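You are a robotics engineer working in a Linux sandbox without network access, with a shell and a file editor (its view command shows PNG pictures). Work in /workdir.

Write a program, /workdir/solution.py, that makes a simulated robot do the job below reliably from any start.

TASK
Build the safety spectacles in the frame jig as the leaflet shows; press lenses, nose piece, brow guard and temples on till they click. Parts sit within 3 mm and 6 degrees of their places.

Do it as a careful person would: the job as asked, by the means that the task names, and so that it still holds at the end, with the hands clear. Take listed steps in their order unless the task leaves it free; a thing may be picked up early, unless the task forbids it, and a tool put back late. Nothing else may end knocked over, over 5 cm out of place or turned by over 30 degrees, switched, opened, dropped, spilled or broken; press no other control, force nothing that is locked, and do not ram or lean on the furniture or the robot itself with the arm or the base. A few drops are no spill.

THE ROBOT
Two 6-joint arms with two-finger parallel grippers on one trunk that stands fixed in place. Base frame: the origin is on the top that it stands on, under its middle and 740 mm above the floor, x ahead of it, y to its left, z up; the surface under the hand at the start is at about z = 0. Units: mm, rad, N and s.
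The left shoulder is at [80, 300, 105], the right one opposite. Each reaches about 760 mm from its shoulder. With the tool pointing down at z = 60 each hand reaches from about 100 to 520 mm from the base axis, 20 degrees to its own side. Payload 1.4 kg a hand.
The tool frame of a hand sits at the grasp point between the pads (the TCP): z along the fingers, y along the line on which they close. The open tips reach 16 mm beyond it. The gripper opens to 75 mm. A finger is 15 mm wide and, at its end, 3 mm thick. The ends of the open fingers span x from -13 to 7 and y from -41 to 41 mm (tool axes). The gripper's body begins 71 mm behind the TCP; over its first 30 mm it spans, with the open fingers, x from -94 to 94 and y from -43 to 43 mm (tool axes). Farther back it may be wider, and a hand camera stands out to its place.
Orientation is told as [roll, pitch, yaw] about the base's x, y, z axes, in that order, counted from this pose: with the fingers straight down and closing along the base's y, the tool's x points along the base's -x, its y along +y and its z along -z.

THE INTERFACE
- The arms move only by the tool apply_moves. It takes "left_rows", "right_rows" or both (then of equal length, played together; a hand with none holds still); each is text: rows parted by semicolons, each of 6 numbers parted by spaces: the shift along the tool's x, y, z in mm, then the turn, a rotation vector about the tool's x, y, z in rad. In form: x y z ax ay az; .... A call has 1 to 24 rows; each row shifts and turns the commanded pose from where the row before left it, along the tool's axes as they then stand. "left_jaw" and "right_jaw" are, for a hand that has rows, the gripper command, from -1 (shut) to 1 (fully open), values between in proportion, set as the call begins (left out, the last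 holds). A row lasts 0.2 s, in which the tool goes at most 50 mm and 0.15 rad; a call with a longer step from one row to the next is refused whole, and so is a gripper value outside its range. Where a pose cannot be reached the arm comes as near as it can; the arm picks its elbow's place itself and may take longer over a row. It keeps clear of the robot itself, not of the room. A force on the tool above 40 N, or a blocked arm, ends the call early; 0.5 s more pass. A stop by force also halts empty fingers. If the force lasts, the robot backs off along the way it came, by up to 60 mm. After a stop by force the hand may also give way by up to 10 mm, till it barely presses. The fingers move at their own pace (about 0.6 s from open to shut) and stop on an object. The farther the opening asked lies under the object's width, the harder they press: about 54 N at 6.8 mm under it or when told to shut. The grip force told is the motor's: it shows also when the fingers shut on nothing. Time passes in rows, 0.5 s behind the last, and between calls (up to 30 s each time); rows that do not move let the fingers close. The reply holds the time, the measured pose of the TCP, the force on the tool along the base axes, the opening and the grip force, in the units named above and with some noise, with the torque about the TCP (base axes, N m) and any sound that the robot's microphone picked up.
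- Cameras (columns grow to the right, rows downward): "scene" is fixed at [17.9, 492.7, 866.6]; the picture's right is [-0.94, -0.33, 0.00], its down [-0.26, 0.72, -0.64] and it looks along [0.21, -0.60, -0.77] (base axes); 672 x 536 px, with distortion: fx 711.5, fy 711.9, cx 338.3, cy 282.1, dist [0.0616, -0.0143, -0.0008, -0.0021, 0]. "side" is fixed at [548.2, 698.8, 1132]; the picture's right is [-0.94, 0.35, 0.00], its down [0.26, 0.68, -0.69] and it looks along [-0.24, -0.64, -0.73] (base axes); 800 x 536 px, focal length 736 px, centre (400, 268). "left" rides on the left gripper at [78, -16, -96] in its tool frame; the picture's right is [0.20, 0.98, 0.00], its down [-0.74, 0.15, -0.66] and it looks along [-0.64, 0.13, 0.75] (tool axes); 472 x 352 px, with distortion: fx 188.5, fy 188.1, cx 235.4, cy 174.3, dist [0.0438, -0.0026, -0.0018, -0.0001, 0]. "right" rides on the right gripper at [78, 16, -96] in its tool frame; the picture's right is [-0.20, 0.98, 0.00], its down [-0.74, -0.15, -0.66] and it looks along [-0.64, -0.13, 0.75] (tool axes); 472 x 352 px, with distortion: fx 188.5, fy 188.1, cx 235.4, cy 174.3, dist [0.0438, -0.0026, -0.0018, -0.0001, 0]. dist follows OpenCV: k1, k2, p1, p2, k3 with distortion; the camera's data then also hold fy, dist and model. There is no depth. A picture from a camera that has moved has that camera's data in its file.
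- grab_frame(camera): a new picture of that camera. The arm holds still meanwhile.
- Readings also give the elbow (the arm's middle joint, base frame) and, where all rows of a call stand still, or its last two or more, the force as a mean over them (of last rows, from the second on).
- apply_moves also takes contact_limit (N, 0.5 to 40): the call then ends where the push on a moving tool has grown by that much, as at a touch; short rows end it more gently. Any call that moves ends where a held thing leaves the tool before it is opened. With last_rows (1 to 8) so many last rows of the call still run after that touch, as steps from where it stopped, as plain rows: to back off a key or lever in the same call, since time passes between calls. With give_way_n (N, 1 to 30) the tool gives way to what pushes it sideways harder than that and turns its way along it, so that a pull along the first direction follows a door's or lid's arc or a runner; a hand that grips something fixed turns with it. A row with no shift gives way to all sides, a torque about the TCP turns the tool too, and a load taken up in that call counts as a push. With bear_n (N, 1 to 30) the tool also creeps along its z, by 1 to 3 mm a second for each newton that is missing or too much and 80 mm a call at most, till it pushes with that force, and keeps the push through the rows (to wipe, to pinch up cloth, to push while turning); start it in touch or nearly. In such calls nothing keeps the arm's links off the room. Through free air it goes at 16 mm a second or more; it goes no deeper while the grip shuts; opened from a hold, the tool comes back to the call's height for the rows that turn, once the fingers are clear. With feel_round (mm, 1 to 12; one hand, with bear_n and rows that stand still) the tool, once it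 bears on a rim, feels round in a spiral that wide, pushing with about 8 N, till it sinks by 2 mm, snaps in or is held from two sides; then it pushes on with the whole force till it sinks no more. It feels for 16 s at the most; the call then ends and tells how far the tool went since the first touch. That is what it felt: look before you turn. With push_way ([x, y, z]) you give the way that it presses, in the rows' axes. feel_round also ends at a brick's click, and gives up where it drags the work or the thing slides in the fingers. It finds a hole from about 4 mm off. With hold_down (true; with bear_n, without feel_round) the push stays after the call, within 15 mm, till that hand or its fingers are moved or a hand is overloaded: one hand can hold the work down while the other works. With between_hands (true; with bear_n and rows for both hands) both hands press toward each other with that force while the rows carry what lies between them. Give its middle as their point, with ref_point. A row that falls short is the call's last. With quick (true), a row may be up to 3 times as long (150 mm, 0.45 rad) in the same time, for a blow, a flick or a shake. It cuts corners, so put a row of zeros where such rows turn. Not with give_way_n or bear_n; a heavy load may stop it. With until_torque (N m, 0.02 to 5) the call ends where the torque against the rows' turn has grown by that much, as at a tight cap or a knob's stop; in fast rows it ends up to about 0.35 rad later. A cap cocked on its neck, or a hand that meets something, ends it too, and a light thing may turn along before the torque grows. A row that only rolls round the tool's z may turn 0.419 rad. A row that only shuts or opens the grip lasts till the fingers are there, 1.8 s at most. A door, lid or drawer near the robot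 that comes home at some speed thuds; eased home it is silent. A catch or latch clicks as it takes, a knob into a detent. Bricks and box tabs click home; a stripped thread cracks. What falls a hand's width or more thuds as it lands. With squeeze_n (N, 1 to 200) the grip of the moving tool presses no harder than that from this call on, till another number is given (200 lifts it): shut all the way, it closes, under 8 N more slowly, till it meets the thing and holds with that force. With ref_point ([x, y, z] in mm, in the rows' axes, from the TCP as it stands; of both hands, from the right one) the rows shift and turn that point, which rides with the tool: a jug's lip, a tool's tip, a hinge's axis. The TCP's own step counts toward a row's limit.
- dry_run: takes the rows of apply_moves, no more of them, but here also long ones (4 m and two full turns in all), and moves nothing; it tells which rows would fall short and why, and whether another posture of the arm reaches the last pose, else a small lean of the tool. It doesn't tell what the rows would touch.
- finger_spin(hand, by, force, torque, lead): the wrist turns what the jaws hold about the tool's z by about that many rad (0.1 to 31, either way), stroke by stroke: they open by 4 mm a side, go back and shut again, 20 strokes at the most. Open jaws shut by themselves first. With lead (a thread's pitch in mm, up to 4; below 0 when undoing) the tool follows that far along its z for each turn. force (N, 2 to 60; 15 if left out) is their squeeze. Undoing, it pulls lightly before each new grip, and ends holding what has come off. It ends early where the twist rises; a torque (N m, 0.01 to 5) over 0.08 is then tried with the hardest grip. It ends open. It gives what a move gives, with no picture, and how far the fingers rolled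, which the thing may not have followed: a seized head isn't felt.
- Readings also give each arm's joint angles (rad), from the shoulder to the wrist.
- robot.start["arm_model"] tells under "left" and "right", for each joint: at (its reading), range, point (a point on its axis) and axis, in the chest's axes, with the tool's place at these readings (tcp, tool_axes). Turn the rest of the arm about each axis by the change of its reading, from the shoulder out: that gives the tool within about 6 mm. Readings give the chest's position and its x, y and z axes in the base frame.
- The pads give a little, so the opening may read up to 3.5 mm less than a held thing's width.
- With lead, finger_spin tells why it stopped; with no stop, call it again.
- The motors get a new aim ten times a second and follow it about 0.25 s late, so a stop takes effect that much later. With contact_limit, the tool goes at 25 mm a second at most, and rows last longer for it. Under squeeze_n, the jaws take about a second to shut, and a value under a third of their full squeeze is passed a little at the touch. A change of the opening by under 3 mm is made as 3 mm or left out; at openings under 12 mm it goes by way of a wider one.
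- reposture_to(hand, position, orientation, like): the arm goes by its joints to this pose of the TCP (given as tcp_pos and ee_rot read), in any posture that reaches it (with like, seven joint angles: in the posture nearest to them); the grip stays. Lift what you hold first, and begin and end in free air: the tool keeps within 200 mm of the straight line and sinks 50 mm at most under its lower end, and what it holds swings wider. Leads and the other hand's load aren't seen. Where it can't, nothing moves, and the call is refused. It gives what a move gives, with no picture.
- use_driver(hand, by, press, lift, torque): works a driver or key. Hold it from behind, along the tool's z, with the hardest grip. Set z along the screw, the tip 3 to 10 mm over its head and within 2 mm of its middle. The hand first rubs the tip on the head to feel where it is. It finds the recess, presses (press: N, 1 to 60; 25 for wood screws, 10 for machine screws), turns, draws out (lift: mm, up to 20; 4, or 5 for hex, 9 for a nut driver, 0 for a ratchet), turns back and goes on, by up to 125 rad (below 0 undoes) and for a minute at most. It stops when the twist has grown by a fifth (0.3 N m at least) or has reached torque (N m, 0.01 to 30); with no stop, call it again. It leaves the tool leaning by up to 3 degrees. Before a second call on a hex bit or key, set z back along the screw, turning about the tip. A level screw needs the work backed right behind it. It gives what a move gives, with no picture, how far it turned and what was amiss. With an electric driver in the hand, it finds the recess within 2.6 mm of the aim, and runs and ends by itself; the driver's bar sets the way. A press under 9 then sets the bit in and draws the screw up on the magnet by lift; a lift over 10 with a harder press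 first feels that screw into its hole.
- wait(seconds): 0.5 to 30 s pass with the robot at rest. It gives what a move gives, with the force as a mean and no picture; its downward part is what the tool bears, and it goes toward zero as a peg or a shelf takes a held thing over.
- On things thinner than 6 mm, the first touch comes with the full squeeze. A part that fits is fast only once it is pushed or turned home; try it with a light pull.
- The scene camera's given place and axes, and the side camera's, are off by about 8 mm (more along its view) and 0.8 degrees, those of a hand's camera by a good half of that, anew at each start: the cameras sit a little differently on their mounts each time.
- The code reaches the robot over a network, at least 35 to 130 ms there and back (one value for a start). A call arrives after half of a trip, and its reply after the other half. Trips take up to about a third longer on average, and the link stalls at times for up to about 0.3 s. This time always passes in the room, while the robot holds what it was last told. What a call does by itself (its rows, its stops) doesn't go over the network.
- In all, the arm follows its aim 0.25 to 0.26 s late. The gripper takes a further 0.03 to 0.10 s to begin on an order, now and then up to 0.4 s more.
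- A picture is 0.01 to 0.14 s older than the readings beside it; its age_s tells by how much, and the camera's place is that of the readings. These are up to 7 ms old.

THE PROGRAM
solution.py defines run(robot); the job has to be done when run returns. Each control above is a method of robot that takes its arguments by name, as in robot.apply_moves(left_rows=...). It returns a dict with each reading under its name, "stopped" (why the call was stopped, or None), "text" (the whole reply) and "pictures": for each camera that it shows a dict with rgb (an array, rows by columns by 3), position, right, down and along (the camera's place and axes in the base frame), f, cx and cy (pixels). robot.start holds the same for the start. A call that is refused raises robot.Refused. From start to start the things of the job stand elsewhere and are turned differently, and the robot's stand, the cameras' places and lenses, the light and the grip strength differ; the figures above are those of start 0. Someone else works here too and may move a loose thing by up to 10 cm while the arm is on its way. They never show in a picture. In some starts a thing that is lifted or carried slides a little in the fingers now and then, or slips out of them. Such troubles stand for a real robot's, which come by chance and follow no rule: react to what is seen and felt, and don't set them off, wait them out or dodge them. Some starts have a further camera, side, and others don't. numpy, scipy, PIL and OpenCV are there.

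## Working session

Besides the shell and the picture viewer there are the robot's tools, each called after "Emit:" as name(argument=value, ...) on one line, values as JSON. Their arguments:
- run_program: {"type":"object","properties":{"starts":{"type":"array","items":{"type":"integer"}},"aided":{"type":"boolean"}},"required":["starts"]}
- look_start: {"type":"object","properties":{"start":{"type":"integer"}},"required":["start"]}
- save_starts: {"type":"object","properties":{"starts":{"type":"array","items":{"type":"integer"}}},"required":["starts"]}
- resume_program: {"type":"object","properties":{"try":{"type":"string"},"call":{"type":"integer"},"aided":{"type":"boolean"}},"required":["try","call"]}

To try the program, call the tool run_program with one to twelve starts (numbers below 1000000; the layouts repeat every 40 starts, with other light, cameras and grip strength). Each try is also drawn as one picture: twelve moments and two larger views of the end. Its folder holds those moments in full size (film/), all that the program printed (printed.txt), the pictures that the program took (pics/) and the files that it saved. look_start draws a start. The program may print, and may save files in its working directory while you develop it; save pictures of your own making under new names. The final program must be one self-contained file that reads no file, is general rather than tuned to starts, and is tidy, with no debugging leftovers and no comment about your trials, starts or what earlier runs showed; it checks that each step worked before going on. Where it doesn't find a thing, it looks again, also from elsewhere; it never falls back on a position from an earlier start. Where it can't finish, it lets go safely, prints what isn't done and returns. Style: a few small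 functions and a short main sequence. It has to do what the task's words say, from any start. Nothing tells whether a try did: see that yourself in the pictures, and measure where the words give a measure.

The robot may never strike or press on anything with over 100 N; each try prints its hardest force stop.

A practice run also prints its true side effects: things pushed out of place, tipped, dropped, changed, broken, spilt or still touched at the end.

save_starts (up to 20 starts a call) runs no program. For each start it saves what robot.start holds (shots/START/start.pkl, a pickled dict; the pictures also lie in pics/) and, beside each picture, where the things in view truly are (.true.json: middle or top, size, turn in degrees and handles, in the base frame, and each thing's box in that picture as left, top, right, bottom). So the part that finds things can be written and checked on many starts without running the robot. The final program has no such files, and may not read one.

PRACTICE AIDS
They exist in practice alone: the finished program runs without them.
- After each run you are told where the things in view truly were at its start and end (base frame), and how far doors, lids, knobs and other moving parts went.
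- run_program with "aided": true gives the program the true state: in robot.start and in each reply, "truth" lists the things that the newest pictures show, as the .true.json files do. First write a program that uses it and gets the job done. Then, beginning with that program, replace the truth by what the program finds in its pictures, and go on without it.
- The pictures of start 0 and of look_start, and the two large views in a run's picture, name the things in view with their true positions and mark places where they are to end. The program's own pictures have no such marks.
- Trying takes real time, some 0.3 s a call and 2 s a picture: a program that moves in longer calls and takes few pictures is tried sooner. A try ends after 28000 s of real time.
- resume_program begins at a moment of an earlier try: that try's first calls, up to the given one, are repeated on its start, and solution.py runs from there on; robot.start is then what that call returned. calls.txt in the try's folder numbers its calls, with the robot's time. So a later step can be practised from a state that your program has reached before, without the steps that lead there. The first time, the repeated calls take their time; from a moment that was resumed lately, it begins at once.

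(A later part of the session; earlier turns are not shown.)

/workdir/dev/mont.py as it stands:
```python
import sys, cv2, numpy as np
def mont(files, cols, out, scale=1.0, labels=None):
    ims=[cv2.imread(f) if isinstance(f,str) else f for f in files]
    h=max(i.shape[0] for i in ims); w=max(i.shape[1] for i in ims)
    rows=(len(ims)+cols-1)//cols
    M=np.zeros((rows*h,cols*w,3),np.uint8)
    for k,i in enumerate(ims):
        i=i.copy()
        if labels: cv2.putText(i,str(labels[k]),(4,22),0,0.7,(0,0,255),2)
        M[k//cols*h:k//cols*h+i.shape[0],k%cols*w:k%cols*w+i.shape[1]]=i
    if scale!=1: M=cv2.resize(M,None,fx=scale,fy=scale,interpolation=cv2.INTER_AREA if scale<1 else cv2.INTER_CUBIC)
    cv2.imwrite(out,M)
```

```bash
cd /workdir && ls -la . src dev && cat src/a_geo.py src/b_shapes.py
```

```text
.:
total 68
drwxr-xr-x  9 agent agent  4096 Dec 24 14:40 .
drwxr-xr-x 22 root  root   4096 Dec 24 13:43 ..
drwxr-xr-x  2 agent agent  4096 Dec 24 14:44 dev
drwxr-xr-x  2 agent agent  4096 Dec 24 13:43 pics
drwxr-xr-x 17 agent agent  4096 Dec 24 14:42 runs
drwxr-xr-x 41 agent agent  4096 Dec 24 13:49 shots
-rw-r--r--  1 agent agent 26211 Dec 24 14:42 solution.py
drwxr-xr-x  2 agent agent  4096 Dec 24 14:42 src
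drwxr-xr-x  3 agent agent  4096 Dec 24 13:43 start0
drwxr-xr-x  2 agent agent  4096 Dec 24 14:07 v

dev:
total 112492
drwxr-xr-x 2 agent agent     4096 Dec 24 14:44 .
drwxr-xr-x 9 agent agent     4096 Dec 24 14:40 ..
-rw-r--r-- 1 agent agent      851 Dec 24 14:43 L.py
-rw-r--r-- 1 agent agent     1251 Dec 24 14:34 an8.py
-rw-r--r-- 1 agent agent     1446 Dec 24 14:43 an9.py
-rw-r--r-- 1 agent agent     3516 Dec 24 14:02 arm.py
-rw-r--r-- 1 agent agent     2688 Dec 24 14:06 ba.py
-rw-r--r-- 1 agent agent     2460 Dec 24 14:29 ba2.py
-rw-r--r-- 1 agent agent     1734 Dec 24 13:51 base.py
-rw-r--r-- 1 agent agent      327 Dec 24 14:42 build.py
-rw-r--r-- 1 agent agent 26460070 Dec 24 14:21 c0.pkl
-rw-r--r-- 1 agent agent     1654 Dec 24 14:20 c0.py
-rw-r--r-- 1 agent agent 66068529 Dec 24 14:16 cal.pkl
-rw-r--r-- 1 agent agent      991 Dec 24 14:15 cal.py
-rw-r--r-- 1 agent agent     1853 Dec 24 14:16 cal2.py
-rw-r--r-- 1 agent agent     2019 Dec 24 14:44 cal3.py
-rw-r--r-- 1 agent agent      398 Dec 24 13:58 dry.py
-rw-r--r-- 1 agent agent      893 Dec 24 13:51 ex1.py
-rw-r--r-- 1 agent agent      848 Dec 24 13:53 ex2.py
-rw-r--r-- 1 agent agent     1324 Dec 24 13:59 ex3.py
-rw-r--r-- 1 agent agent     1361 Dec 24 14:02 ex4.py
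-rw-r--r-- 1 agent agent     1939 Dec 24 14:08 ex5.py
-rw-r--r-- 1 agent agent     1515 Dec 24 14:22 ex6.py
-rw-r--r-- 1 agent agent     2026 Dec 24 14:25 ex7.py
-rw-r--r-- 1 agent agent     1144 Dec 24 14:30 ex8.py
-rw-r--r-- 1 agent agent     1734 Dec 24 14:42 ex9.py
-rw-r--r-- 1 agent agent      387 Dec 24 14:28 fg.pkl
-rw-r--r-- 1 agent agent      514 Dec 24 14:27 fg0.py
-rw-r--r-- 1 agent agent     3943 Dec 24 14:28 fg1.py
-rw-r--r-- 1 agent agent      485 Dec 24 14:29 fg2.pkl
-rw-r--r-- 1 agent agent     3100 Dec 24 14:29 fg2.py
-rw-r--r-- 1 agent agent  7489088 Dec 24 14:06 fr.pkl
-rw-r--r-- 1 agent agent     1844 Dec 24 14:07 fr.py
-rw-r--r-- 1 agent agent  7489222 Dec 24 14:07 fr2.pkl
-rw-r--r-- 1 agent agent  7489229 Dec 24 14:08 fr3.pkl
-rw-r--r-- 1 agent agent     1363 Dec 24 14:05 geo.py
-rw-r--r-- 1 agent agent     1118 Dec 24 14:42 harness.py
-rw-r--r-- 1 agent agent     1653 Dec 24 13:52 kin.py
-rw-r--r-- 1 agent agent      628 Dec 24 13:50 mont.py
-rw-r--r-- 1 agent agent      862 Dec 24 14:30 plot.py
-rw-r--r-- 1 agent agent      341 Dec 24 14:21 sh1.pkl
-rw-r--r-- 1 agent agent     2280 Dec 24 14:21 sh1.py
-rw-r--r-- 1 agent agent      633 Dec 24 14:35 sh2.py
-rw-r--r-- 1 agent agent      322 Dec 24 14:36 sh3.pkl
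-rw-r--r-- 1 agent agent     2465 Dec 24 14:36 sh3.py
-rw-r--r-- 1 agent agent     1183 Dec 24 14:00 show.py
-rw-r--r-- 1 agent agent      984 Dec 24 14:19 stiff.py
-rw-r--r-- 1 agent agent     6522 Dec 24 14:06 vis.py

src:
total 36
drwxr-xr-x 2 agent agent 4096 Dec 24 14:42 .
drwxr-xr-x 9 agent agent 4096 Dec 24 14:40 ..
-rw-r--r-- 1 agent agent 1803 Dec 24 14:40 a_geo.py
-rw-r--r-- 1 agent agent 5913 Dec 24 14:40 b_shapes.py
-rw-r--r-- 1 agent agent 7543 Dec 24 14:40 c_vision.py
-rw-r--r-- 1 agent agent 8099 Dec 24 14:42 d_arm.py
"""Builds the safety spectacles in the frame jig. Lengths are in mm, poses are 4 x 4 matrices."""
from itertools import product

import cv2
import numpy as np
from numpy.linalg import inv, norm
from scipy.optimize import least_squares
from scipy.spatial.transform import Rotation


class Trouble(Exception):
    """A step did not work."""


# ---------------------------------------------------------------- poses

def pose(axes=np.eye(3), at=(0, 0, 0)):
    result = np.eye(4)
    result[:3, :3], result[:3, 3] = axes, at
    return result


def shift(x=0, y=0, z=0):
    return pose(at=(x, y, z))


def turn(x=0, y=0, z=0):
    """A turn by degrees about x, then y, then z."""
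    return pose(Rotation.from_euler("xyz", (x, y, z), degrees=True).as_matrix())


def carry(frame, points):
    return np.asarray(points) @ frame[:3, :3].T + frame[:3, 3]


def twist(frame, step):
    """The pose shifted by step[:3] and turned about its own origin by the rotation vector step[3:]."""
    return pose(cv2.Rodrigues(np.array(step[3:], float))[0] @ frame[:3, :3], frame[:3, 3] + step[:3])


def gap(goal, start):
    """The twist that takes start to goal."""
    spin = Rotation.from_matrix(goal[..., :3, :3] @ np.swapaxes(start[..., :3, :3], -1, -2))
    return np.concatenate([goal[..., :3, 3] - start[..., :3, 3], spin.as_rotvec()], -1)


def apart(one, other):
    """Distance and angle in degrees between two poses."""
    step = gap(one, other)
    return norm(step[:3]), np.degrees(norm(step[3:]))


def trust(mm, degrees):
    """Weight of a pose that is known within so many mm and degrees."""
    return np.diag(np.r_[np.broadcast_to(mm, 3), np.radians(np.broadcast_to(degrees, 3))] ** -2.0)


def ramp(value, low, high):
    return np.clip((value - low) / (high - low), 0, 1)


DOWN = turn(y=180)


# ---------------------------------------------------------------- shapes
# Parts are drawn as they sit in the frame: x along the brow, y toward the brow, z up.

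def oblong(x0, x1, y0, y1):
    return np.array([[x0, y0], [x1, y0], [x1, y1], [x0, y1]], float)


def strip(start, end, width):
    start, end = np.array(start), np.array(end)
    side = (end - start)[::-1] * [1, -1] / norm(end - start) * width / 2
    return np.array([start - side, start + side, end + side, end - side])


def rounded(corners, radii, steps=4):
    corners, outline = np.array(corners, float), []
    for k, radius in enumerate(np.broadcast_to(radii, len(corners))):
        back, on = (leg / norm(leg) for leg in corners[[k - 1, (k + 1) % len(corners)]] - corners[k])
        half = np.arccos(back @ on) / 2
        middle = (back + on) / norm(back + on) / np.sin(half)
        for t in np.linspace(0, 1, steps + 1 if radius else 1):
            ray = (back * (1 - t) + on * t) / np.tan(half) - middle
            outline.append(corners[k] + radius * (middle + ray / norm(ray)))
    return np.array(outline)


def prism(outline, low, high, holes=(), axes=(0, 1, 2)):
    """A solid as pairs of matching loops: its outline first, then its holes."""
    return [[np.c_[loop, np.full(len(loop), level)][:, axes] for level in (low, high)] for loop in (outline, *holes)]


def mirrored(solids, axis=0):
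    return [[[loop * (1 - 2 * np.eye(3)[axis]) for loop in pair] for pair in solid] for solid in solids]


def tint(colours, more, less):
    return np.log((colours[..., more] + 8) / (colours[..., less] + 8))


def navy(c):
    return 0.4 * ramp(tint(c, 2, 0), -0.05, 0.3) + 0.6 * ramp(c[..., 1], 190, 60)


def yellow(c):
    return ramp(tint(c, 1, 2), 0.15, 0.7) * ramp(tint(c, 0, 1), 0.5, 0.35)


def orange(c):
    return ramp(tint(c, 0, 1), 0.1, 0.5)


def navy_or_orange(c):
    return np.maximum(navy(c), orange(c))


def sky(c):
    return ramp(tint(c, 2, 0), -0.05, 0.25)


def dark(c):
    return ramp(c.mean(-1), 170, 50)


def grey(c):
    return ramp(c.max(-1), 125, 65)


class Shape:
    """Solids, points along their edges, and a function that tells how much a colour looks like them."""

    def __init__(self, solids, tone=None, spacing=1.5):
        self.solids, self.tone = solids, tone
        pairs = [pair for solid in solids for pair in solid]
        starts = np.vstack([np.vstack([a, b, a]) for a, b in pairs])
        edges = np.vstack([np.vstack([np.roll(a, -1, 0), np.roll(b, -1, 0), b]) for a, b in pairs]) - starts
        lengths = norm(edges, axis=1)
        counts = np.maximum(1, np.round(lengths / spacing)).astype(int)
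        along = np.concatenate([(np.arange(n) + 0.5) / n for n in counts])
        self.points = np.repeat(starts, counts, 0) + np.repeat(edges, counts, 0) * along[:, None]
        self.directions = np.repeat(edges / lengths[:, None], counts, 0)
        self.low, self.high = starts.min(0), starts.max(0)
        self.middle = (self.low + self.high) / 2


def frame_solids():
    half = rounded([(0, -0.8), (9.1, -0.8), (15.9, -25), (59.7, -25), (62.4, 6.2), (73.7, 6.2), (73.7, 25), (0, 25)],
                   [0, 0, 13, 13, 0, 0, 0, 0])[1:-1]
    outline = np.vstack([half, half[::-1] * [-1, 1]])
    corners = np.array([(11.5, 13.2), (20.4, -18.9), (54.2, -18.9), (56.9, 13.2)])
    opening = rounded(corners, 6.9)
    seat = rounded((corners - corners.mean(0)) * 1.13 + corners.mean(0), 8.9)
    side = [prism(oblong(64.5, 73.7, 6.2, 25), 26.8, 30), prism(oblong(66, 72, 9, 21), 35.2, 37.5),
            prism(rounded(oblong(28.3, 31.7, 19.3, 22.7), 1.6, 1), 26.8, 32)]
    return [prism(outline, 22, 24.2, [opening, opening * [-1, 1]]),
            prism(outline, 24.2, 26.85, [seat, seat * [-1, 1]])] + side + mirrored(side)


def lens_solids():
    return [prism(rounded([(-26, 18), (-16.2, -17.8), (21, -17.8), (24, 18)], 8.8), 0, 5)]


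def nose_solids():
    leg = [prism(strip((4.54, -4.3), (9.95, -20.3), 3), 0, 12)]
    return [prism(rounded(oblong(-6, 6, -6.2, 6), 0.8, 2), 0, 12)] + leg + mirrored(leg)


def guard_solids():
    x = np.linspace(-1, 1, 13)
    outline = np.vstack([np.c_[52 * x, 12.3 + 6.7 * x * x], [(52, 0), (-52, 0)]])
    return [prism(outline, -4, 4, axes=(0, 2, 1))]


def shield_solids():
    plate = rounded([(6.9, 0), (6.9, 42), (-8.9, 42), (-34.2, 13.8), (-34.2, 0)], [0, 3, 3, 3, 0], 2)
    return [prism(plate, 4.2, 5.8, axes=(2, 0, 1)), prism(oblong(-3.5, 4.2, -5.8, 5.8), 0, 3.8)]


def temple_solids():
    sideways = (2, 0, 1)
    return [prism(oblong(-3.1, 3.1, -5.7, 5.7), 0, 14),
            prism(np.array([(-5.6, 14), (5.6, 14), (3.1, 76), (-3.1, 76)]), -2.1, 2.1, axes=sideways),
            prism(oblong(-3.6, 3.6, 76, 94), -2.8, 2.8, axes=sideways),
            prism(strip((-1.4, 93), (-16.9, 118), 7.7), -2.8, 2.8, axes=sideways)]


def finger_solids(opening):
    """Both fingers in the tool frame: at each z their far and near x, inner y, and near and far outer y."""
    levels = [(16, -4.2, 6.8, 0, 2.45, 1.3), (0, -17.9, 7, 0, 5.2, 4.2),
              (-12, -28.4, 7.3, 0.7, 7.2, 6), (-58, -72, 7.8, 3.6, 26, 19.5)]
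    loops = [np.array([(far, inner, z), (near, inner, z), (near, outer, z), (far, rear, z)]) + (0, opening / 2, 0)
             for z, far, near, inner, outer, rear in levels]
    finger = [[[a, b]] for a, b in zip(loops, loops[1:])]
    return finger + mirrored(finger, 1)


def palm_solids(opening):
    return [prism(oblong(-92, 9, -26 - opening / 2, 26 + opening / 2), -74, -58),
            prism(oblong(-42, 42, -43, 43), -105, -70)]


FRAME = Shape(frame_solids(), navy)
RIGHT_LENS, LEFT_LENS = Shape(lens_solids(), dark), Shape(mirrored(lens_solids()), dark)
NOSE = Shape(nose_solids(), yellow, 1)
GUARD = Shape(guard_solids(), orange)
RIGHT_SHIELD, LEFT_SHIELD = Shape(shield_solids(), sky, 1), Shape(mirrored(shield_solids()), sky, 1)
TEMPLE = Shape(temple_solids(), navy_or_orange, 1)
```

```bash
cd /workdir && cat src/c_vision.py src/d_arm.py
```

```text
# ---------------------------------------------------------------- vision

FINE = 4  # masks are drawn this many times finer than the picture


def camera_pose(picture):
    axes = Rotation.from_matrix(np.c_[picture["right"], picture["down"], picture["along"]])
    return pose(axes.as_matrix(), picture["position"])


def peek(mask, spots):
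    columns, rows = np.round(spots).astype(int).T
    return mask[np.clip(rows, 0, mask.shape[0] - 1), np.clip(columns, 0, mask.shape[1] - 1)] > 0


def across(steps):
    return steps[:, ::-1] * [1, -1] / np.maximum(norm(steps, axis=1), 1e-9)[:, None]


class View:
    """A picture and the pose of its camera."""

    def __init__(self, picture, camera):
        self.camera = camera
        self.rgb = picture["rgb"].astype(np.float32)
        bright = self.rgb[self.rgb.min(-1) >= np.percentile(self.rgb.min(-1), 75)]
        self.rgb *= 195 / np.median(bright, 0)
        self.size = np.array(self.rgb.shape[1::-1])
        self.focal = np.array([picture["f"], picture.get("fy", picture["f"])])
        self.centre = np.array([picture["cx"], picture["cy"]])
        self.lens = np.array(picture.get("dist", np.zeros(5)), float)

    def pixels(self, local):
        k1, k2, p1, p2, k3 = self.lens
        x, y = (local[:, :2] / np.maximum(local[:, 2:], 1)).T
        r = np.minimum(x * x + y * y, 6)
        gain = 1 + r * (k1 + r * (k2 + r * k3))
        return self.centre + self.focal * np.c_[x * gain + 2 * p1 * x * y + p2 * (r + 2 * x * x),
                                                y * gain + 2 * p2 * x * y + p1 * (r + 2 * y * y)]

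    def project(self, points):
        return self.pixels(carry(inv(self.camera), points))

    def spots(self, local):
        """Where points in the camera's frame lie in a mask, which has no distortion."""
        return np.clip((local[:, :2] / np.maximum(local[:, 2:], 1) * self.focal + self.centre) * FINE, -3e4, 3e4)

    def mask(self, things):
        """The silhouette of things, each given as solids and a pose."""
        mask = np.zeros(self.size[::-1] * FINE, np.uint8)
        for solids, place in things:
            local = inv(self.camera) @ place
            for solid in solids:
                if carry(local, np.vstack(solid[0]))[:, 2].min() < 5:
                    continue
                pairs = [[np.round(8 * self.spots(carry(local, loop))).astype(np.int32) for loop in pair]
                         for pair in solid]
                for loops in zip(*pairs):
                    cv2.fillPoly(mask, loops, 1, shift=3)
                for a, b in pairs:
                    for wall in np.stack([a, np.roll(a, -1, 0), np.roll(b, -1, 0), b], 1):
                        cv2.fillConvexPoly(mask, wall, 1, shift=3)
        return mask

    def outline(self, shape, place, hidden):
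        """The shape's points that lie on its visible outline, their pixels and their outward normals."""
        local = inv(self.camera) @ place
        points, ahead = carry(local, shape.points), carry(local, shape.points + 0.1 * shape.directions)
        mask, spots, pixels = self.mask([(shape.solids, place)]), self.spots(points), self.pixels(points)
        steps = self.spots(ahead) - spots
        outward = np.where(peek(mask, spots + 1.7 * across(steps)), -1, 1)[:, None]
        normals = across(steps) * outward
        keep = (points[:, 2] > 10) & (pixels > 4).all(1) & (pixels < self.size - 5).all(1)
        keep &= norm(steps, axis=1) * points[:, 2] > 0.03 * FINE * self.focal[0]
        for reach in (-FINE, -1.7, 1.7, 2 * FINE):
            keep &= peek(mask, spots + reach * normals) == (reach < 0)
        for reach in (-2, 0, 2.5):
            keep &= ~peek(hidden, spots + reach * FINE * normals)
        return shape.points[keep], pixels[keep], (across(self.pixels(ahead) - pixels) * outward)[keep]

    def colours(self, pixels):
        pixels = pixels.astype(np.float32)
        return cv2.remap(self.rgb, pixels[..., 0], pixels[..., 1], cv2.INTER_LINEAR, borderMode=cv2.BORDER_REPLICATE)

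    def edges(self, tone, pixels, normals, reach):
        """Along each normal, the pixel where the thing's colour ends, and how clear that edge is."""
        offsets = np.arange(-2 * reach - 5, 2 * reach + 6) / 2
        lines = pixels[:, None] + offsets[:, None] * normals[:, None]
        colours = sum(self.colours(lines + side * across(normals)[:, None]) for side in (-0.7, 0, 0.7)) / 3
        likeness, slope = tone(colours), norm(colours[:, 2:] - colours[:, :-2], axis=2)
        slope = (slope[:, :-2] + 2 * slope[:, 1:-1] + slope[:, 2:]) / 4
        before, here, after, offsets = slope[:, 2:-4], slope[:, 3:-3], slope[:, 4:-2], offsets[5:-5]
        clear = np.clip(likeness[:, 2:-8] - likeness[:, 8:-2], 0, 1) * np.minimum(here / 15, 1)
        clear *= (here >= before) & (here >= after)
        best = np.arange(len(pixels)), np.argmax(clear * np.sqrt(here) * np.exp(-0.7 * (offsets / reach) ** 2), 1)
        bend = np.minimum(before[best] - 2 * here[best] + after[best], -1e-6)
        offset = offsets[best[1]] + np.clip((before[best] - after[best]) / bend, -1, 1) / 4
        return pixels + offset[:, None] * normals, clear[best]


class Fit:
    """The pose that lays a shape's outline on the edges in views, given with masks of what is hidden there.

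    prior is the weight of the guess, weight that of the result, and quality the share of the outline that was found.
    """

    def __init__(self, shape, sights, guess, prior, reaches=(6, 4, 2, 2), start=None):
        self.place, self.weight, self.quality, self.count = guess if start is None else start, prior, 0, 0
        for reach in reaches:
            outlines = [(view, *view.outline(shape, self.place, hidden)) for view, hidden in sights]
            self.matches = [(view, points, normals, *view.edges(shape.tone, pixels, normals, reach))
                            for view, points, pixels, normals in outlines if len(points)]
            if not self.matches:
                return
            clear = np.concatenate([match[-1] for match in self.matches])
            for scale in (reach / 2, reach / 3, reach / 4):
                self.improve(np.minimum(3 * clear, 1) * (clear > 0.08), scale, guess, prior)
        found = (np.abs(self.misses(self.place)) < 0.8) & (clear > 0.08)
        self.quality, self.count = found.mean(), found.sum()

    def misses(self, place):
        return np.concatenate([((view.project(carry(place, points)) - edges) * normals).sum(1)
                               for view, points, normals, edges, _ in self.matches])

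    def improve(self, weights, scale, guess, prior):
        misses = self.misses(self.place)
        slopes = np.stack([(self.misses(twist(self.place, step)) - misses) / step.max()
                           for step in np.diag([1e-2] * 3 + [1e-4] * 3)])
        weighted = slopes * weights / (1 + (misses / scale) ** 2) ** 2 / max(scale, 1) ** 2
        self.weight = weighted @ slopes.T + prior
        pull = weighted @ misses + prior @ gap(self.place, guess)
        self.place = twist(self.place, -np.linalg.solve(self.weight, pull))


def best_fit(shape, sights, guess, prior, spread):
    """The best of the fits that start at the guess and so many mm around it."""
    steps = np.vstack([np.zeros(3), spread * np.eye(3), -spread * np.eye(3)])
    rough = max((Fit(shape, sights, guess, prior, (10, 6, 3), shift(*step) @ guess) for step in steps),
                key=lambda fit: fit.count * fit.quality)
    return Fit(shape, sights, guess, prior, (3, 2, 2), rough.place)


# ---------------------------------------------------------------- arms

JOINTS = [0, 1, 3, 4, 5, 6]
GAIN = np.array([80, 80, 80, 10, 10, 10]) * 1e3  # N mm for each rad that a joint is off its aim
DRAG = np.array([4, 13, 10, 8, 7, 7]) * 1e-3  # rad by which friction keeps a joint behind its aim
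HAND_BALLS = np.array([(0, 0, 2, 14), (-12, 0, -22, 28), (-5, 0, -55, 42), (-62, 0, -62, 32), (0, 0, -95, 52),
                       (0, 0, -145, 38), (82, 0, -104, 32), (45, 0, -125, 28)], float)


def hand_points(opening):
    """Points that cover the fingers and the palm."""
    points = [a + (b - a) * t for solid in finger_solids(opening) for a, b in solid
              for t in np.linspace(0, 1, int((a - b)[0, 2] / 4) + 1)]
    points = [loop[k] + (loop[k + 1] - loop[k]) * t for loop in points for k in (0, 2)
              for t in np.linspace(0, 1, int(np.ptp(loop[:, 0]) / 6) + 2)]
    palm = product(np.linspace(-42, 42, 10), np.linspace(-43, 43, 10), [-70])
    return np.vstack([points, list(palm)])


class Arm:
    """One arm. Its joint angles are the true ones as far as they are known: the readings plus bias."""

    def __init__(self, robot, side):
        self.robot, self.side, self.reply = robot, side, robot.start
        model, chest = robot.start["arm_model"][side], np.array(robot.start["chest position"])
        self.zero, self.limits, self.pivots, axes = (np.array(model[key], float)[JOINTS]
                                                     for key in ("at", "range", "point", "axis"))
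        self.pivots, self.axes = self.pivots + chest, axes / norm(axes, axis=1)[:, None]
        self.home = pose(Rotation.from_matrix(np.array(model["tool_axes"]).T).as_matrix(), model["tcp"] + chest)
        self.bias = np.zeros(6)
        self.mount = inv(self.reading()) @ camera_pose(robot.start["pictures"][side])
        self.eye = self.mount  # where the camera truly sits on the tool
        self.aim = self.reading()
        self.load = None
        self.sounds = []

    def chain(self, angles):
        """Tool poses, joint pivots and joint axes for rows of joint angles."""
        angles = np.atleast_2d(angles)
        links, pivots, axes = np.tile(np.eye(4), (len(angles), 1, 1)), [], []
        for change, pivot, axis in zip((angles - self.zero).T, self.pivots, self.axes):
            pivots.append(links[:, :3, :3] @ pivot + links[:, :3, 3])
            axes.append(links[:, :3, :3] @ axis)
            step = np.tile(np.eye(4), (len(angles), 1, 1))
            step[:, :3, :3] = Rotation.from_rotvec(change[:, None] * axis).as_matrix()
            step[:, :3, 3] = pivot - step[:, :3, :3] @ pivot
            links = links @ step
        return links @ self.home, np.stack(pivots, 1), np.stack(axes, 1)

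    def tool(self, angles=None):
        return self.chain(self.angles() if angles is None else angles)[0][0]

    def rates(self, angles, point):
        """How a point that rides with the tool shifts and turns with each joint."""
        _, pivots, axes = self.chain(angles)
        return np.c_[np.cross(axes[0], point - pivots[0]), axes[0]].T

    def solve(self, tools, seed=None):
        """Joint angles for tool poses, and how far they stay from their limits (negative: out of reach)."""
        tools = np.reshape(tools, (-1, 4, 4))
        angles = np.tile([0, 0.45, 1.4, 1.2, 1.57, 0] if seed is None else seed, (len(tools), 1))
        if seed is None:
            angles[:, 0] = np.arctan2(*(tools[:, :2, 3] - self.pivots[0, :2]).T[::-1])
            angles[:, 5] = angles[:, 0] - np.arctan2(-tools[:, 0, 1], tools[:, 1, 1])
        for _ in range(30):
            now, pivots, axes = self.chain(angles)
            miss = gap(tools, now) * [1, 1, 1, 200, 200, 200]
            if np.abs(miss).max() < 1e-3:
                break
            rates = np.concatenate([np.cross(axes, now[:, None, :3, 3] - pivots), 200 * axes], 2)
            step = np.linalg.solve(rates @ rates.transpose(0, 2, 1) + np.eye(6), rates @ miss[..., None])[..., 0]
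            angles += step / np.maximum(1, np.abs(step).max(1) / 0.4)[:, None]
        angles[:, 5] = (angles[:, 5] + np.pi) % (2 * np.pi) - np.pi
        room = np.minimum(angles - self.bias - self.limits[:, 0], self.limits[:, 1] - angles + self.bias).min(1)
        return angles, np.where(norm(miss, axis=1) < 0.5, room, -1)

    def reading(self):
        return (pose(Rotation.from_euler("xyz", self.reply[self.side + "_ee_rot"]).as_matrix(),
                     self.reply[self.side + "_tcp_pos"]) @ DOWN)

    def angles(self, reading=None):
        seed = np.array(self.reply[self.side + "_joint angles"])[JOINTS]
        return self.solve(self.reading() if reading is None else reading, seed)[0][0] + self.bias

    def opening(self):
        return self.reply[self.side + "_gripper_width"]

    def balls(self, angles):
        """Centres of balls that cover the wrist and hand, then the links, and their radii."""
        tools, pivots, _ = self.chain(angles)
        hand = HAND_BALLS[:, :3] @ tools[:, :3, :3].transpose(0, 2, 1) + tools[:, None, :3, 3]
        links = [pivots[:, k] + (pivots[:, k + 1] - pivots[:, k]) * t
                 for k, count in ((3, 2), (2, 5), (1, 5), (0, 1)) for t in np.linspace(0, 1, count + 1)[-2::-1]]
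        return np.concatenate([hand, np.stack(links, 1)], 1), np.r_[HAND_BALLS[:, 3], np.full(len(links), 38)]

    def play(self, angles, opening=None, **options):
        """Sends the aim through rows of joint angles. Tells whether it got to the end."""
        aims = self.chain(np.array(angles) - self.bias)[0]
        if opening is not None:
            options[self.side + "_jaw"] = float(np.clip(opening / 37.5 - 1, -1, 1))
        rows = []
        for aim in aims:
            step = gap(inv(self.aim) @ aim, np.eye(4))
            count = int(max(norm(step[:3]) / 48, norm(step[3:]) / 0.145)) + 1
            back = Rotation.from_rotvec(np.outer(np.arange(count), -step[3:] / count))
            rows += [" ".join(f"{value:.5f}" for value in np.r_[moved, step[3:]] / count)
                     for moved in back.apply(step[:3])]
            self.aim = aim
        for first in range(0, len(rows), 24):
            self.reply = self.robot.apply_moves(**{self.side + "_rows": "; ".join(rows[first:first + 24])}, **options)
            self.sounds.append(str(self.reply.get("sound", "")))
            if self.reply["stopped"] or "out of reach" in self.reply["text"]:
                print("STOP", self.reply["stopped"], [l for l in self.reply["text"].split("\n") if "reach" in l])  #D
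                self.aim = self.reading()
                return False
        return True

    def between(self, start, goal, pace):
        """Joint angles on the way from start to goal, so many mm apart."""
        probe = self.chain(np.linspace(start, goal, 9))[0]
        steps = gap(probe[1:], probe[:-1])
        length = 8 * max(norm(steps[:, :3], axis=1).max(), 330 * norm(steps[:, 3:], axis=1).max())
        return list(np.linspace(start, goal, int(length / pace) + 2)[1:])

    def glide(self, tool, pace=8, **options):
        """Moves the tool on a straight line, aiming past the joints' friction."""
        start = self.angles()
        here = self.tool(start)
        step = gap(tool, here)
        count = int(max(norm(step[:3]), 200 * norm(step[3:])) / pace) + 1
        way = self.solve([twist(here, step * t) for t in np.linspace(0, 1, count + 1)[1:]], start)[0]
        way += DRAG * np.clip((way[-1] - start) / 0.004, -1, 1)
        return self.play(list(way) + [way[-1]] * 2, **options)

    def jaws(self, opening, **options):
        self.play([self.angles()] * 5, opening, **options)

    def look(self):
        """A view from the hand's camera; it keeps the joint readings that go with it."""
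        picture = self.robot.grab_frame(camera=self.side)["pictures"][self.side]
        angles = self.angles(camera_pose(picture) @ inv(self.mount))
        view = View(picture, self.tool(angles) @ self.eye)
        view.readings, view.tool, view.opening = angles - self.bias, self.tool(angles), self.opening()
        return view
```

```bash
cd /workdir && cat dev/build.py dev/harness.py dev/L.py dev/plot.py; ls dev; ls tries 2>/dev/null | tail -5; ls shots/0 shots/0/pics
```

```text
import sys,glob,re
src=''.join(open(f).read() for f in sorted(glob.glob('src/*.py')))
if sys.argv[1:]==['final']:
    src='\n'.join(l for l in src.split('\n') if not l.endswith('#D'))
else:
    src+='\n'+open('dev/harness.py').read()+''.join(open(f'dev/{a}.py').read() for a in sys.argv[1:])
open('solution.py','w').write(src)
import pickle, time, traceback
np.set_printoptions(precision=2,suppress=True,linewidth=170)
LOG=[]
class Rec:
    def __init__(s,robot): s._r=robot; s.start=robot.start; s.Refused=robot.Refused; s.truth={}; s.n=0; s.see(robot.start)
    def see(s,rep):
        for t in rep.get('truth') or []: s.truth[t['name']+(str(round(t['centre'][0]/30)) if t['name'] in('click temple',) else '')]=t
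    def __getattr__(s,k):
        def call(**kw):
            rep=getattr(s._r,k)(**kw); s.see(rep); s.n+=1; s.last=rep
            LOG.append(dict(kind=k,n=s.n,kw=kw,rep=rep)); return rep
        return call
def note(tag,**kw): LOG.append(dict(kind='note',tag=tag,**kw))
def fmt(T,ref=np.eye(4)): return gap(inv(ref)@T,np.eye(4))*[1,1,1,57.3,57.3,57.3]
_run=globals().get('run')
def run(robot):
    r=Rec(robot); LOG.append(dict(kind='start',rep=robot.start)); t=time.process_time()
    try: globals().get('main',_run)(r)
    except Exception: print(traceback.format_exc()[-1500:])
    finally: pickle.dump(LOG,open('log.pkl','wb')); print('cpu %.0f s, %d pics'%(time.process_time()-t,sum(e['kind']=='grab_frame' for e in LOG)))
import sys,glob,pickle,re,os,json; sys.path.insert(0,'dev')
exec(''.join(open(f).read() for f in sorted(glob.glob('src/*.py'))))
from mont import mont
np.set_printoptions(precision=2,suppress=True,linewidth=170)
def log(run=None,start=None):
    g=sorted(glob.glob('runs/%s_*%s*/log.pkl'%('*' if run is None else '%03d'%run,'' if start is None else 'start%d'%start)))
    if start is not None: g=[x for x in g if re.search(r'start%d(\D|$)'%start,x)]
    return pickle.load(open(g[-1],'rb'))
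class Still:
    def __init__(s,st): s.start=st
def notes(L,tag): return [e for e in L if e['kind']=='note' and e['tag']==tag]
def fmt(T,ref=np.eye(4)): return gap(inv(ref)@T,np.eye(4))*[1,1,1,57.3,57.3,57.3]
def fitsize(im,w,h): s=min(w/im.shape[1],h/im.shape[0]); return cv2.resize(im,None,fx=s,fy=s,interpolation=cv2.INTER_AREA if s<1 else cv2.INTER_CUBIC)
import cv2,numpy as np
def plot(series,xr,yr,size=(380,300),title='',grid=(5,5),line=False):
    w,h=size; im=np.full((h,w,3),255,np.uint8); f=lambda x,y:(int((x-xr[0])/(xr[1]-xr[0])*(w-1)),int((yr[1]-y)/(yr[1]-yr[0])*(h-1)))
    for x in np.arange(np.ceil(xr[0]/grid[0])*grid[0],xr[1],grid[0]): cv2.line(im,f(x,yr[0]),f(x,yr[1]),(150,)*3 if abs(x)<1e-9 else (225,)*3)
    for y in np.arange(np.ceil(yr[0]/grid[1])*grid[1],yr[1],grid[1]): cv2.line(im,f(xr[0],y),f(xr[1],y),(150,)*3 if abs(y)<1e-9 else (225,)*3)
    for k,(X,Y) in enumerate(series):
        c=[(0,0,220),(0,150,0),(220,0,0),(160,0,160),(0,140,200),(0,0,0)][k%6]; P=[f(x,y) for x,y in zip(X,Y)]
        for p in P: cv2.circle(im,p,2,c,-1)
        if line: cv2.polylines(im,[np.array(P)],False,c)
    cv2.putText(im,title,(4,16),0,.5,(0,0,0)); cv2.rectangle(im,(0,0),(w-1,h-1),(0,0,0)); return im
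L.py
an8.py
an9.py
arm.py
ba.py
ba2.py
base.py
build.py
c0.pkl
c0.py
cal.pkl
cal.py
cal2.py
cal3.py
dry.py
ex1.py
ex2.py
ex3.py
ex4.py
ex5.py
ex6.py
ex7.py
ex8.py
ex9.py
fg.pkl
fg0.py
fg1.py
fg2.pkl
fg2.py
fr.pkl
fr.py
fr2.pkl
fr3.pkl
geo.py
harness.py
kin.py
mont.py
plot.py
sh1.pkl
sh1.py
sh2.py
sh3.pkl
sh3.py
show.py
stiff.py
vis.py
shots/0:
pics
start.pkl

shots/0/pics:
000_left.json
000_left.png
000_left.true.json
000_right.json
000_right.png
000_right.true.json
000_scene.json
000_scene.png
000_scene.true.json
000_side.json
000_side.png
000_side.true.json
```

```bash
cd /workdir && cat dev/ex9.py dev/cal3.py dev/mont.py; cat shots/0/pics/000_scene.true.json | head -c 3500; ls runs
```

```text
def main(robot):
    a=Arm(robot,'right'); b=Arm(robot,'left'); rng=np.random.default_rng(0)
    a.glide(shift(0,0,50)@a.tool()@turn(y=-12),40); b.glide(shift(0,0,50)@b.tool()@turn(y=-12),40)
    def go(a,T): q=a.solve(T)[0][0]; return a.play(a.between(a.angles(),q,40)+[q]*3)
    def dry(a,Ts):
        rows=[]; C=a.aim
        for T in Ts: rows.append(' '.join('%.4f'%x for x in gap(inv(C)@T,np.eye(4)))); C=T
        r=robot.dry_run(**{a.side+'_rows':'; '.join(rows)}); return r
    go(a,shift(300,-270,190)@turn(y=-20)@DOWN)
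    k=0
    while k<90:
        az=rng.uniform(-50,60); z=rng.uniform(15,130); R=turn(rng.uniform(-10,10),rng.uniform(-30,30),az+rng.uniform(-80,80))@DOWN; d=np.array([np.cos(np.radians(az)),np.sin(np.radians(az)),0])
        Ts=[shift(*(np.array([60,-300,z])+d*r))@R for r in np.arange(280,40,-12)]
        q,room=a.solve(Ts)
        if room[:10].min()<.03: continue
        r=dry(a,Ts); note('base',Ts=Ts,text=r['text'],q=q,room=room); k+=1
        if k<4: print(r['text'],[k for k in r])
    for TL in (shift(330,40,150)@turn(0,-60,-90)@DOWN,):
        go(b,TL); go(a,shift(330,-170,170)@turn(0,-50,80)@DOWN); k=0
        while k<120:
            R=turn(rng.uniform(-40,40),rng.uniform(-90,0),rng.uniform(0,130))@DOWN@turn(z=rng.uniform(-100,100)); P=b.reading()[:3,3]+rng.uniform(-15,15,3)
            d=-R[:3,2]*.7-b.reading()[:3,2]*-.7+rng.normal(0,.2,3); d/=norm(d)
            Ts=[shift(*(P+d*r))@R for r in np.arange(160,-10,-8)]
            q,room=a.solve(Ts)
            if room.min()<.03: continue
            r=dry(a,Ts); note('hand',Ts=Ts,text=r['text'],q=q,qb=b.angles(),wa=a.opening(),wb=b.opening()); k+=1
            if k<3: print(r['text'])
            if k==60: a.jaws(10); b.jaws(10)
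from L import *
def hand_sights(views): return [(v,v.mask([(palm_solids(v.opening),v.tool)])) for v in views]
for n in (1,7,15):
    L=pickle.load(open(f'runs/010_start{n}/log.pkl','rb')); st=L[-1]['start']; F=shift(*L[-1]['F'][:2])@turn(z=-90)
    for h in('right','left'):
        a=Arm(Still(st),h); v=View(st['pictures'][h],a.mount); w=a.opening()
        f=best_fit(Shape(finger_solids(w),grey),[(v,v.mask([(palm_solids(w),np.eye(4))]))],np.eye(4),trust(6,.3),5); a.eye=inv(f.place)@a.mount
        print(n,h,'eye',fmt(f.place),round(f.quality,2),f.count,np.sqrt(np.diag(inv(f.weight)))[:3])
        D=[]; off=np.eye(4)
        for e in L:
            if e['kind']=='pic' and e['hand']==h:
                a.reply=e['rep']; q=a.angles(camera_pose(e['pic'])@inv(a.mount)); T=a.tool(q); v=View(e['pic'],T@a.eye)
                f=best_fit(FRAME,[(v,v.mask([(finger_solids(0)+palm_solids(0),T)]))],shift(z=-3)@F,trust(15,4),8)
                if f.quality>.65: D.append((q,inv(v.camera)@f.place,f.weight,v.camera,f.place))
        if (n,h)==(7,'right'): continue
        Q=np.array([d[0] for d in D]); tools,P,A=a.chain(Q); g=np.array([0,0,-9.81e-3])
        ms=[(1,(P[:,1]+P[:,2])/2,1.3),(2,(P[:,2]+P[:,3])/2,.9),(3,(P[:,3]+P[:,4])/2,.45),(4,P[:,5],.4),(5,tools[:,:3,:3]@[10,0,-95]+tools[:,:3,3],.7)]
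        G=np.stack([sum((A[:,j]*np.cross(c-P[:,j],m*g)).sum(1) for k,c,m in ms if k>=j) for j in range(6)],1)
        def res(x,raw=False):
            cams=a.chain(Q+x[:6]+x[6:12]*G)[0]@a.eye; Ff=twist(F,np.r_[x[12:14],0,0,0,x[14]])
            E=np.array([gap(c@d[1]@shift(z=25),Ff@shift(z=25)) for c,d in zip(cams,D)])
            return E*[1,1,1,57.3,57.3,57.3] if raw else (E/[1,1,1,.005,.005,.005]).ravel()
        for sg in (1e-6,.01):
            sig=np.r_[[.03]*6,[1e-6,sg,sg,sg*3,sg*3,1e-6],20,20,.05]
            x=least_squares(lambda y:np.r_[res(y*sig),y],np.zeros(15),loss='soft_l1').x*sig
            print('  ',len(D),'rms',np.sqrt((res(x,True)**2).mean(0)),'dq',x[:6]*1e3,'c',x[7:11]*1e3,x[12:14])
import sys, cv2, numpy as np
def mont(files, cols, out, scale=1.0, labels=None):
    ims=[cv2.imread(f) if isinstance(f,str) else f for f in files]
    h=max(i.shape[0] for i in ims); w=max(i.shape[1] for i in ims)
    rows=(len(ims)+cols-1)//cols
    M=np.zeros((rows*h,cols*w,3),np.uint8)
    for k,i in enumerate(ims):
        i=i.copy()
        if labels: cv2.putText(i,str(labels[k]),(4,22),0,0.7,(0,0,255),2)
        M[k//cols*h:k//cols*h+i.shape[0],k%cols*w:k%cols*w+i.shape[1]]=i
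    if scale!=1: M=cv2.resize(M,None,fx=scale,fy=scale,interpolation=cv2.INTER_AREA if scale<1 else cv2.INTER_CUBIC)
    cv2.imwrite(out,M)
{"time_s": 0.0, "things": [{"name": "left side shield", "centre": [180.0, -350.0, 29.0], "size": [10.0, 41.0, 42.0], "yaw": -95.0, "tilt": 0, "foot_top_z": [8.0, 50.0], "box": [406, 199, 429, 224]}, {"name": "right side shield", "centre": [244.0, -359.0, 29.0], "size": [10.0, 41.0, 42.0], "yaw": -95.0, "tilt": 0, "foot_top_z": [8.0, 50.0], "box": [372, 183, 396, 209]}, {"name": "left safety lens", "centre": [175.0, 3.0, 23.0], "size": [46.0, 36.0, 6.0], "yaw": -87.0, "tilt": 0, "foot_top_z": [20.0, 26.0], "box": [337, 366, 367, 398]}, {"name": "right safety lens", "centre": [245.0, 5.0, 23.0], "size": [46.0, 36.0, 6.0], "yaw": -87.0, "tilt": 0, "foot_top_z": [20.0, 26.0], "box": [290, 353, 321, 382]}, {"name": "nose piece", "centre": [253.0, -243.0, 6.0], "size": [23.0, 27.0, 12.0], "yaw": 81.0, "tilt": 0, "foot_top_z": [0.0, 12.0], "box": [347, 243, 366, 260]}, {"name": "brow guard", "centre": [463.0, -164.0, 4.0], "size": [104.0, 8.0, 19.0], "yaw": -119.0, "tilt": 90, "foot_top_z": [0.0, 8.0], "box": [189, 235, 249, 275]}, {"name": "click temple", "centre": [321.0, -365.0, 68.0], "size": [7.0, 25.0, 120.0], "yaw": 85.0, "tilt": 0, "foot_top_z": [8.0, 129.0], "box": [336, 139, 350, 194]}, {"name": "click temple", "centre": [386.0, -371.0, 68.0], "size": [7.0, 25.0, 120.0], "yaw": 85.0, "tilt": 0, "foot_top_z": [8.0, 129.0], "box": [301, 128, 314, 183]}, {"name": "right frame hinge", "centre": [366.0, -254.0, 42.0], "moves": "turns", "axis": [-1.0, 0.0, 0.0], "pivot": [366.0, -254.0, 34.0], "now": 0.0, "shut_open": [0.0, 80.0], "box": [291, 209, 298, 221]}, {"name": "tinted blank", "centre": [363.0, 197.0, 24.0], "size": [55.0, 55.0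, 8.0], "yaw": -70.0, "tilt": 0, "foot_top_z": [20.0, 28.0]}, {"name": "tinted blank", "centre": [448.0, 197.0, 24.0], "size": [55.0, 55.0, 8.0], "yaw": -140.0, "tilt": 0, "foot_top_z": [20.0, 28.0], "box": [100, 445, 110, 464]}, {"name": "frame front", "centre": [351.0, -185.0, 28.0], "size": [148.0, 50.0, 11.0], "yaw": -90.0, "tilt": 0, "foot_top_z": [22.0, 33.0], "box": [255, 218, 313, 288]}, {"name": "blank board", "centre": [373.0, 163.0, 10.0], "size": [132.0, 270.0, 20.0], "yaw": -90.0, "tilt": 0, "foot_top_z": [0.0, 20.0], "box": [60, 416, 286, 488]}, {"name": "peg board", "centre": [287.0, -362.0, 10.0], "size": [90.0, 260.0, 20.0], "yaw": -95.0, "tilt": 0, "foot_top_z": [0.0, 20.0], "box": [282, 164, 439, 242]}, {"name": "tinted blank", "centre": [278.0, 197.0, 24.0], "size": [55.0, 55.0, 8.0], "yaw": -10.0, "tilt": 0, "foot_top_z": [20.0, 28.0]}, {"name": "left frame hinge", "centre": [366.0, -116.0, 42.0], "moves": "turns", "axis": [1.0, 0.0, 0.0], "pivot": [366.0, -116.0, 34.0], "now": 0.0, "shut_open": [0.0, 80.0], "box": [256, 269, 265, 282]}]}002_start1
004_start0
005_start0
006_start0
007_start0
008_start0
009_start0
010_start1
010_start15
010_start7
011_start0
012_start0
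013_start0
013_start1
014_start0
```

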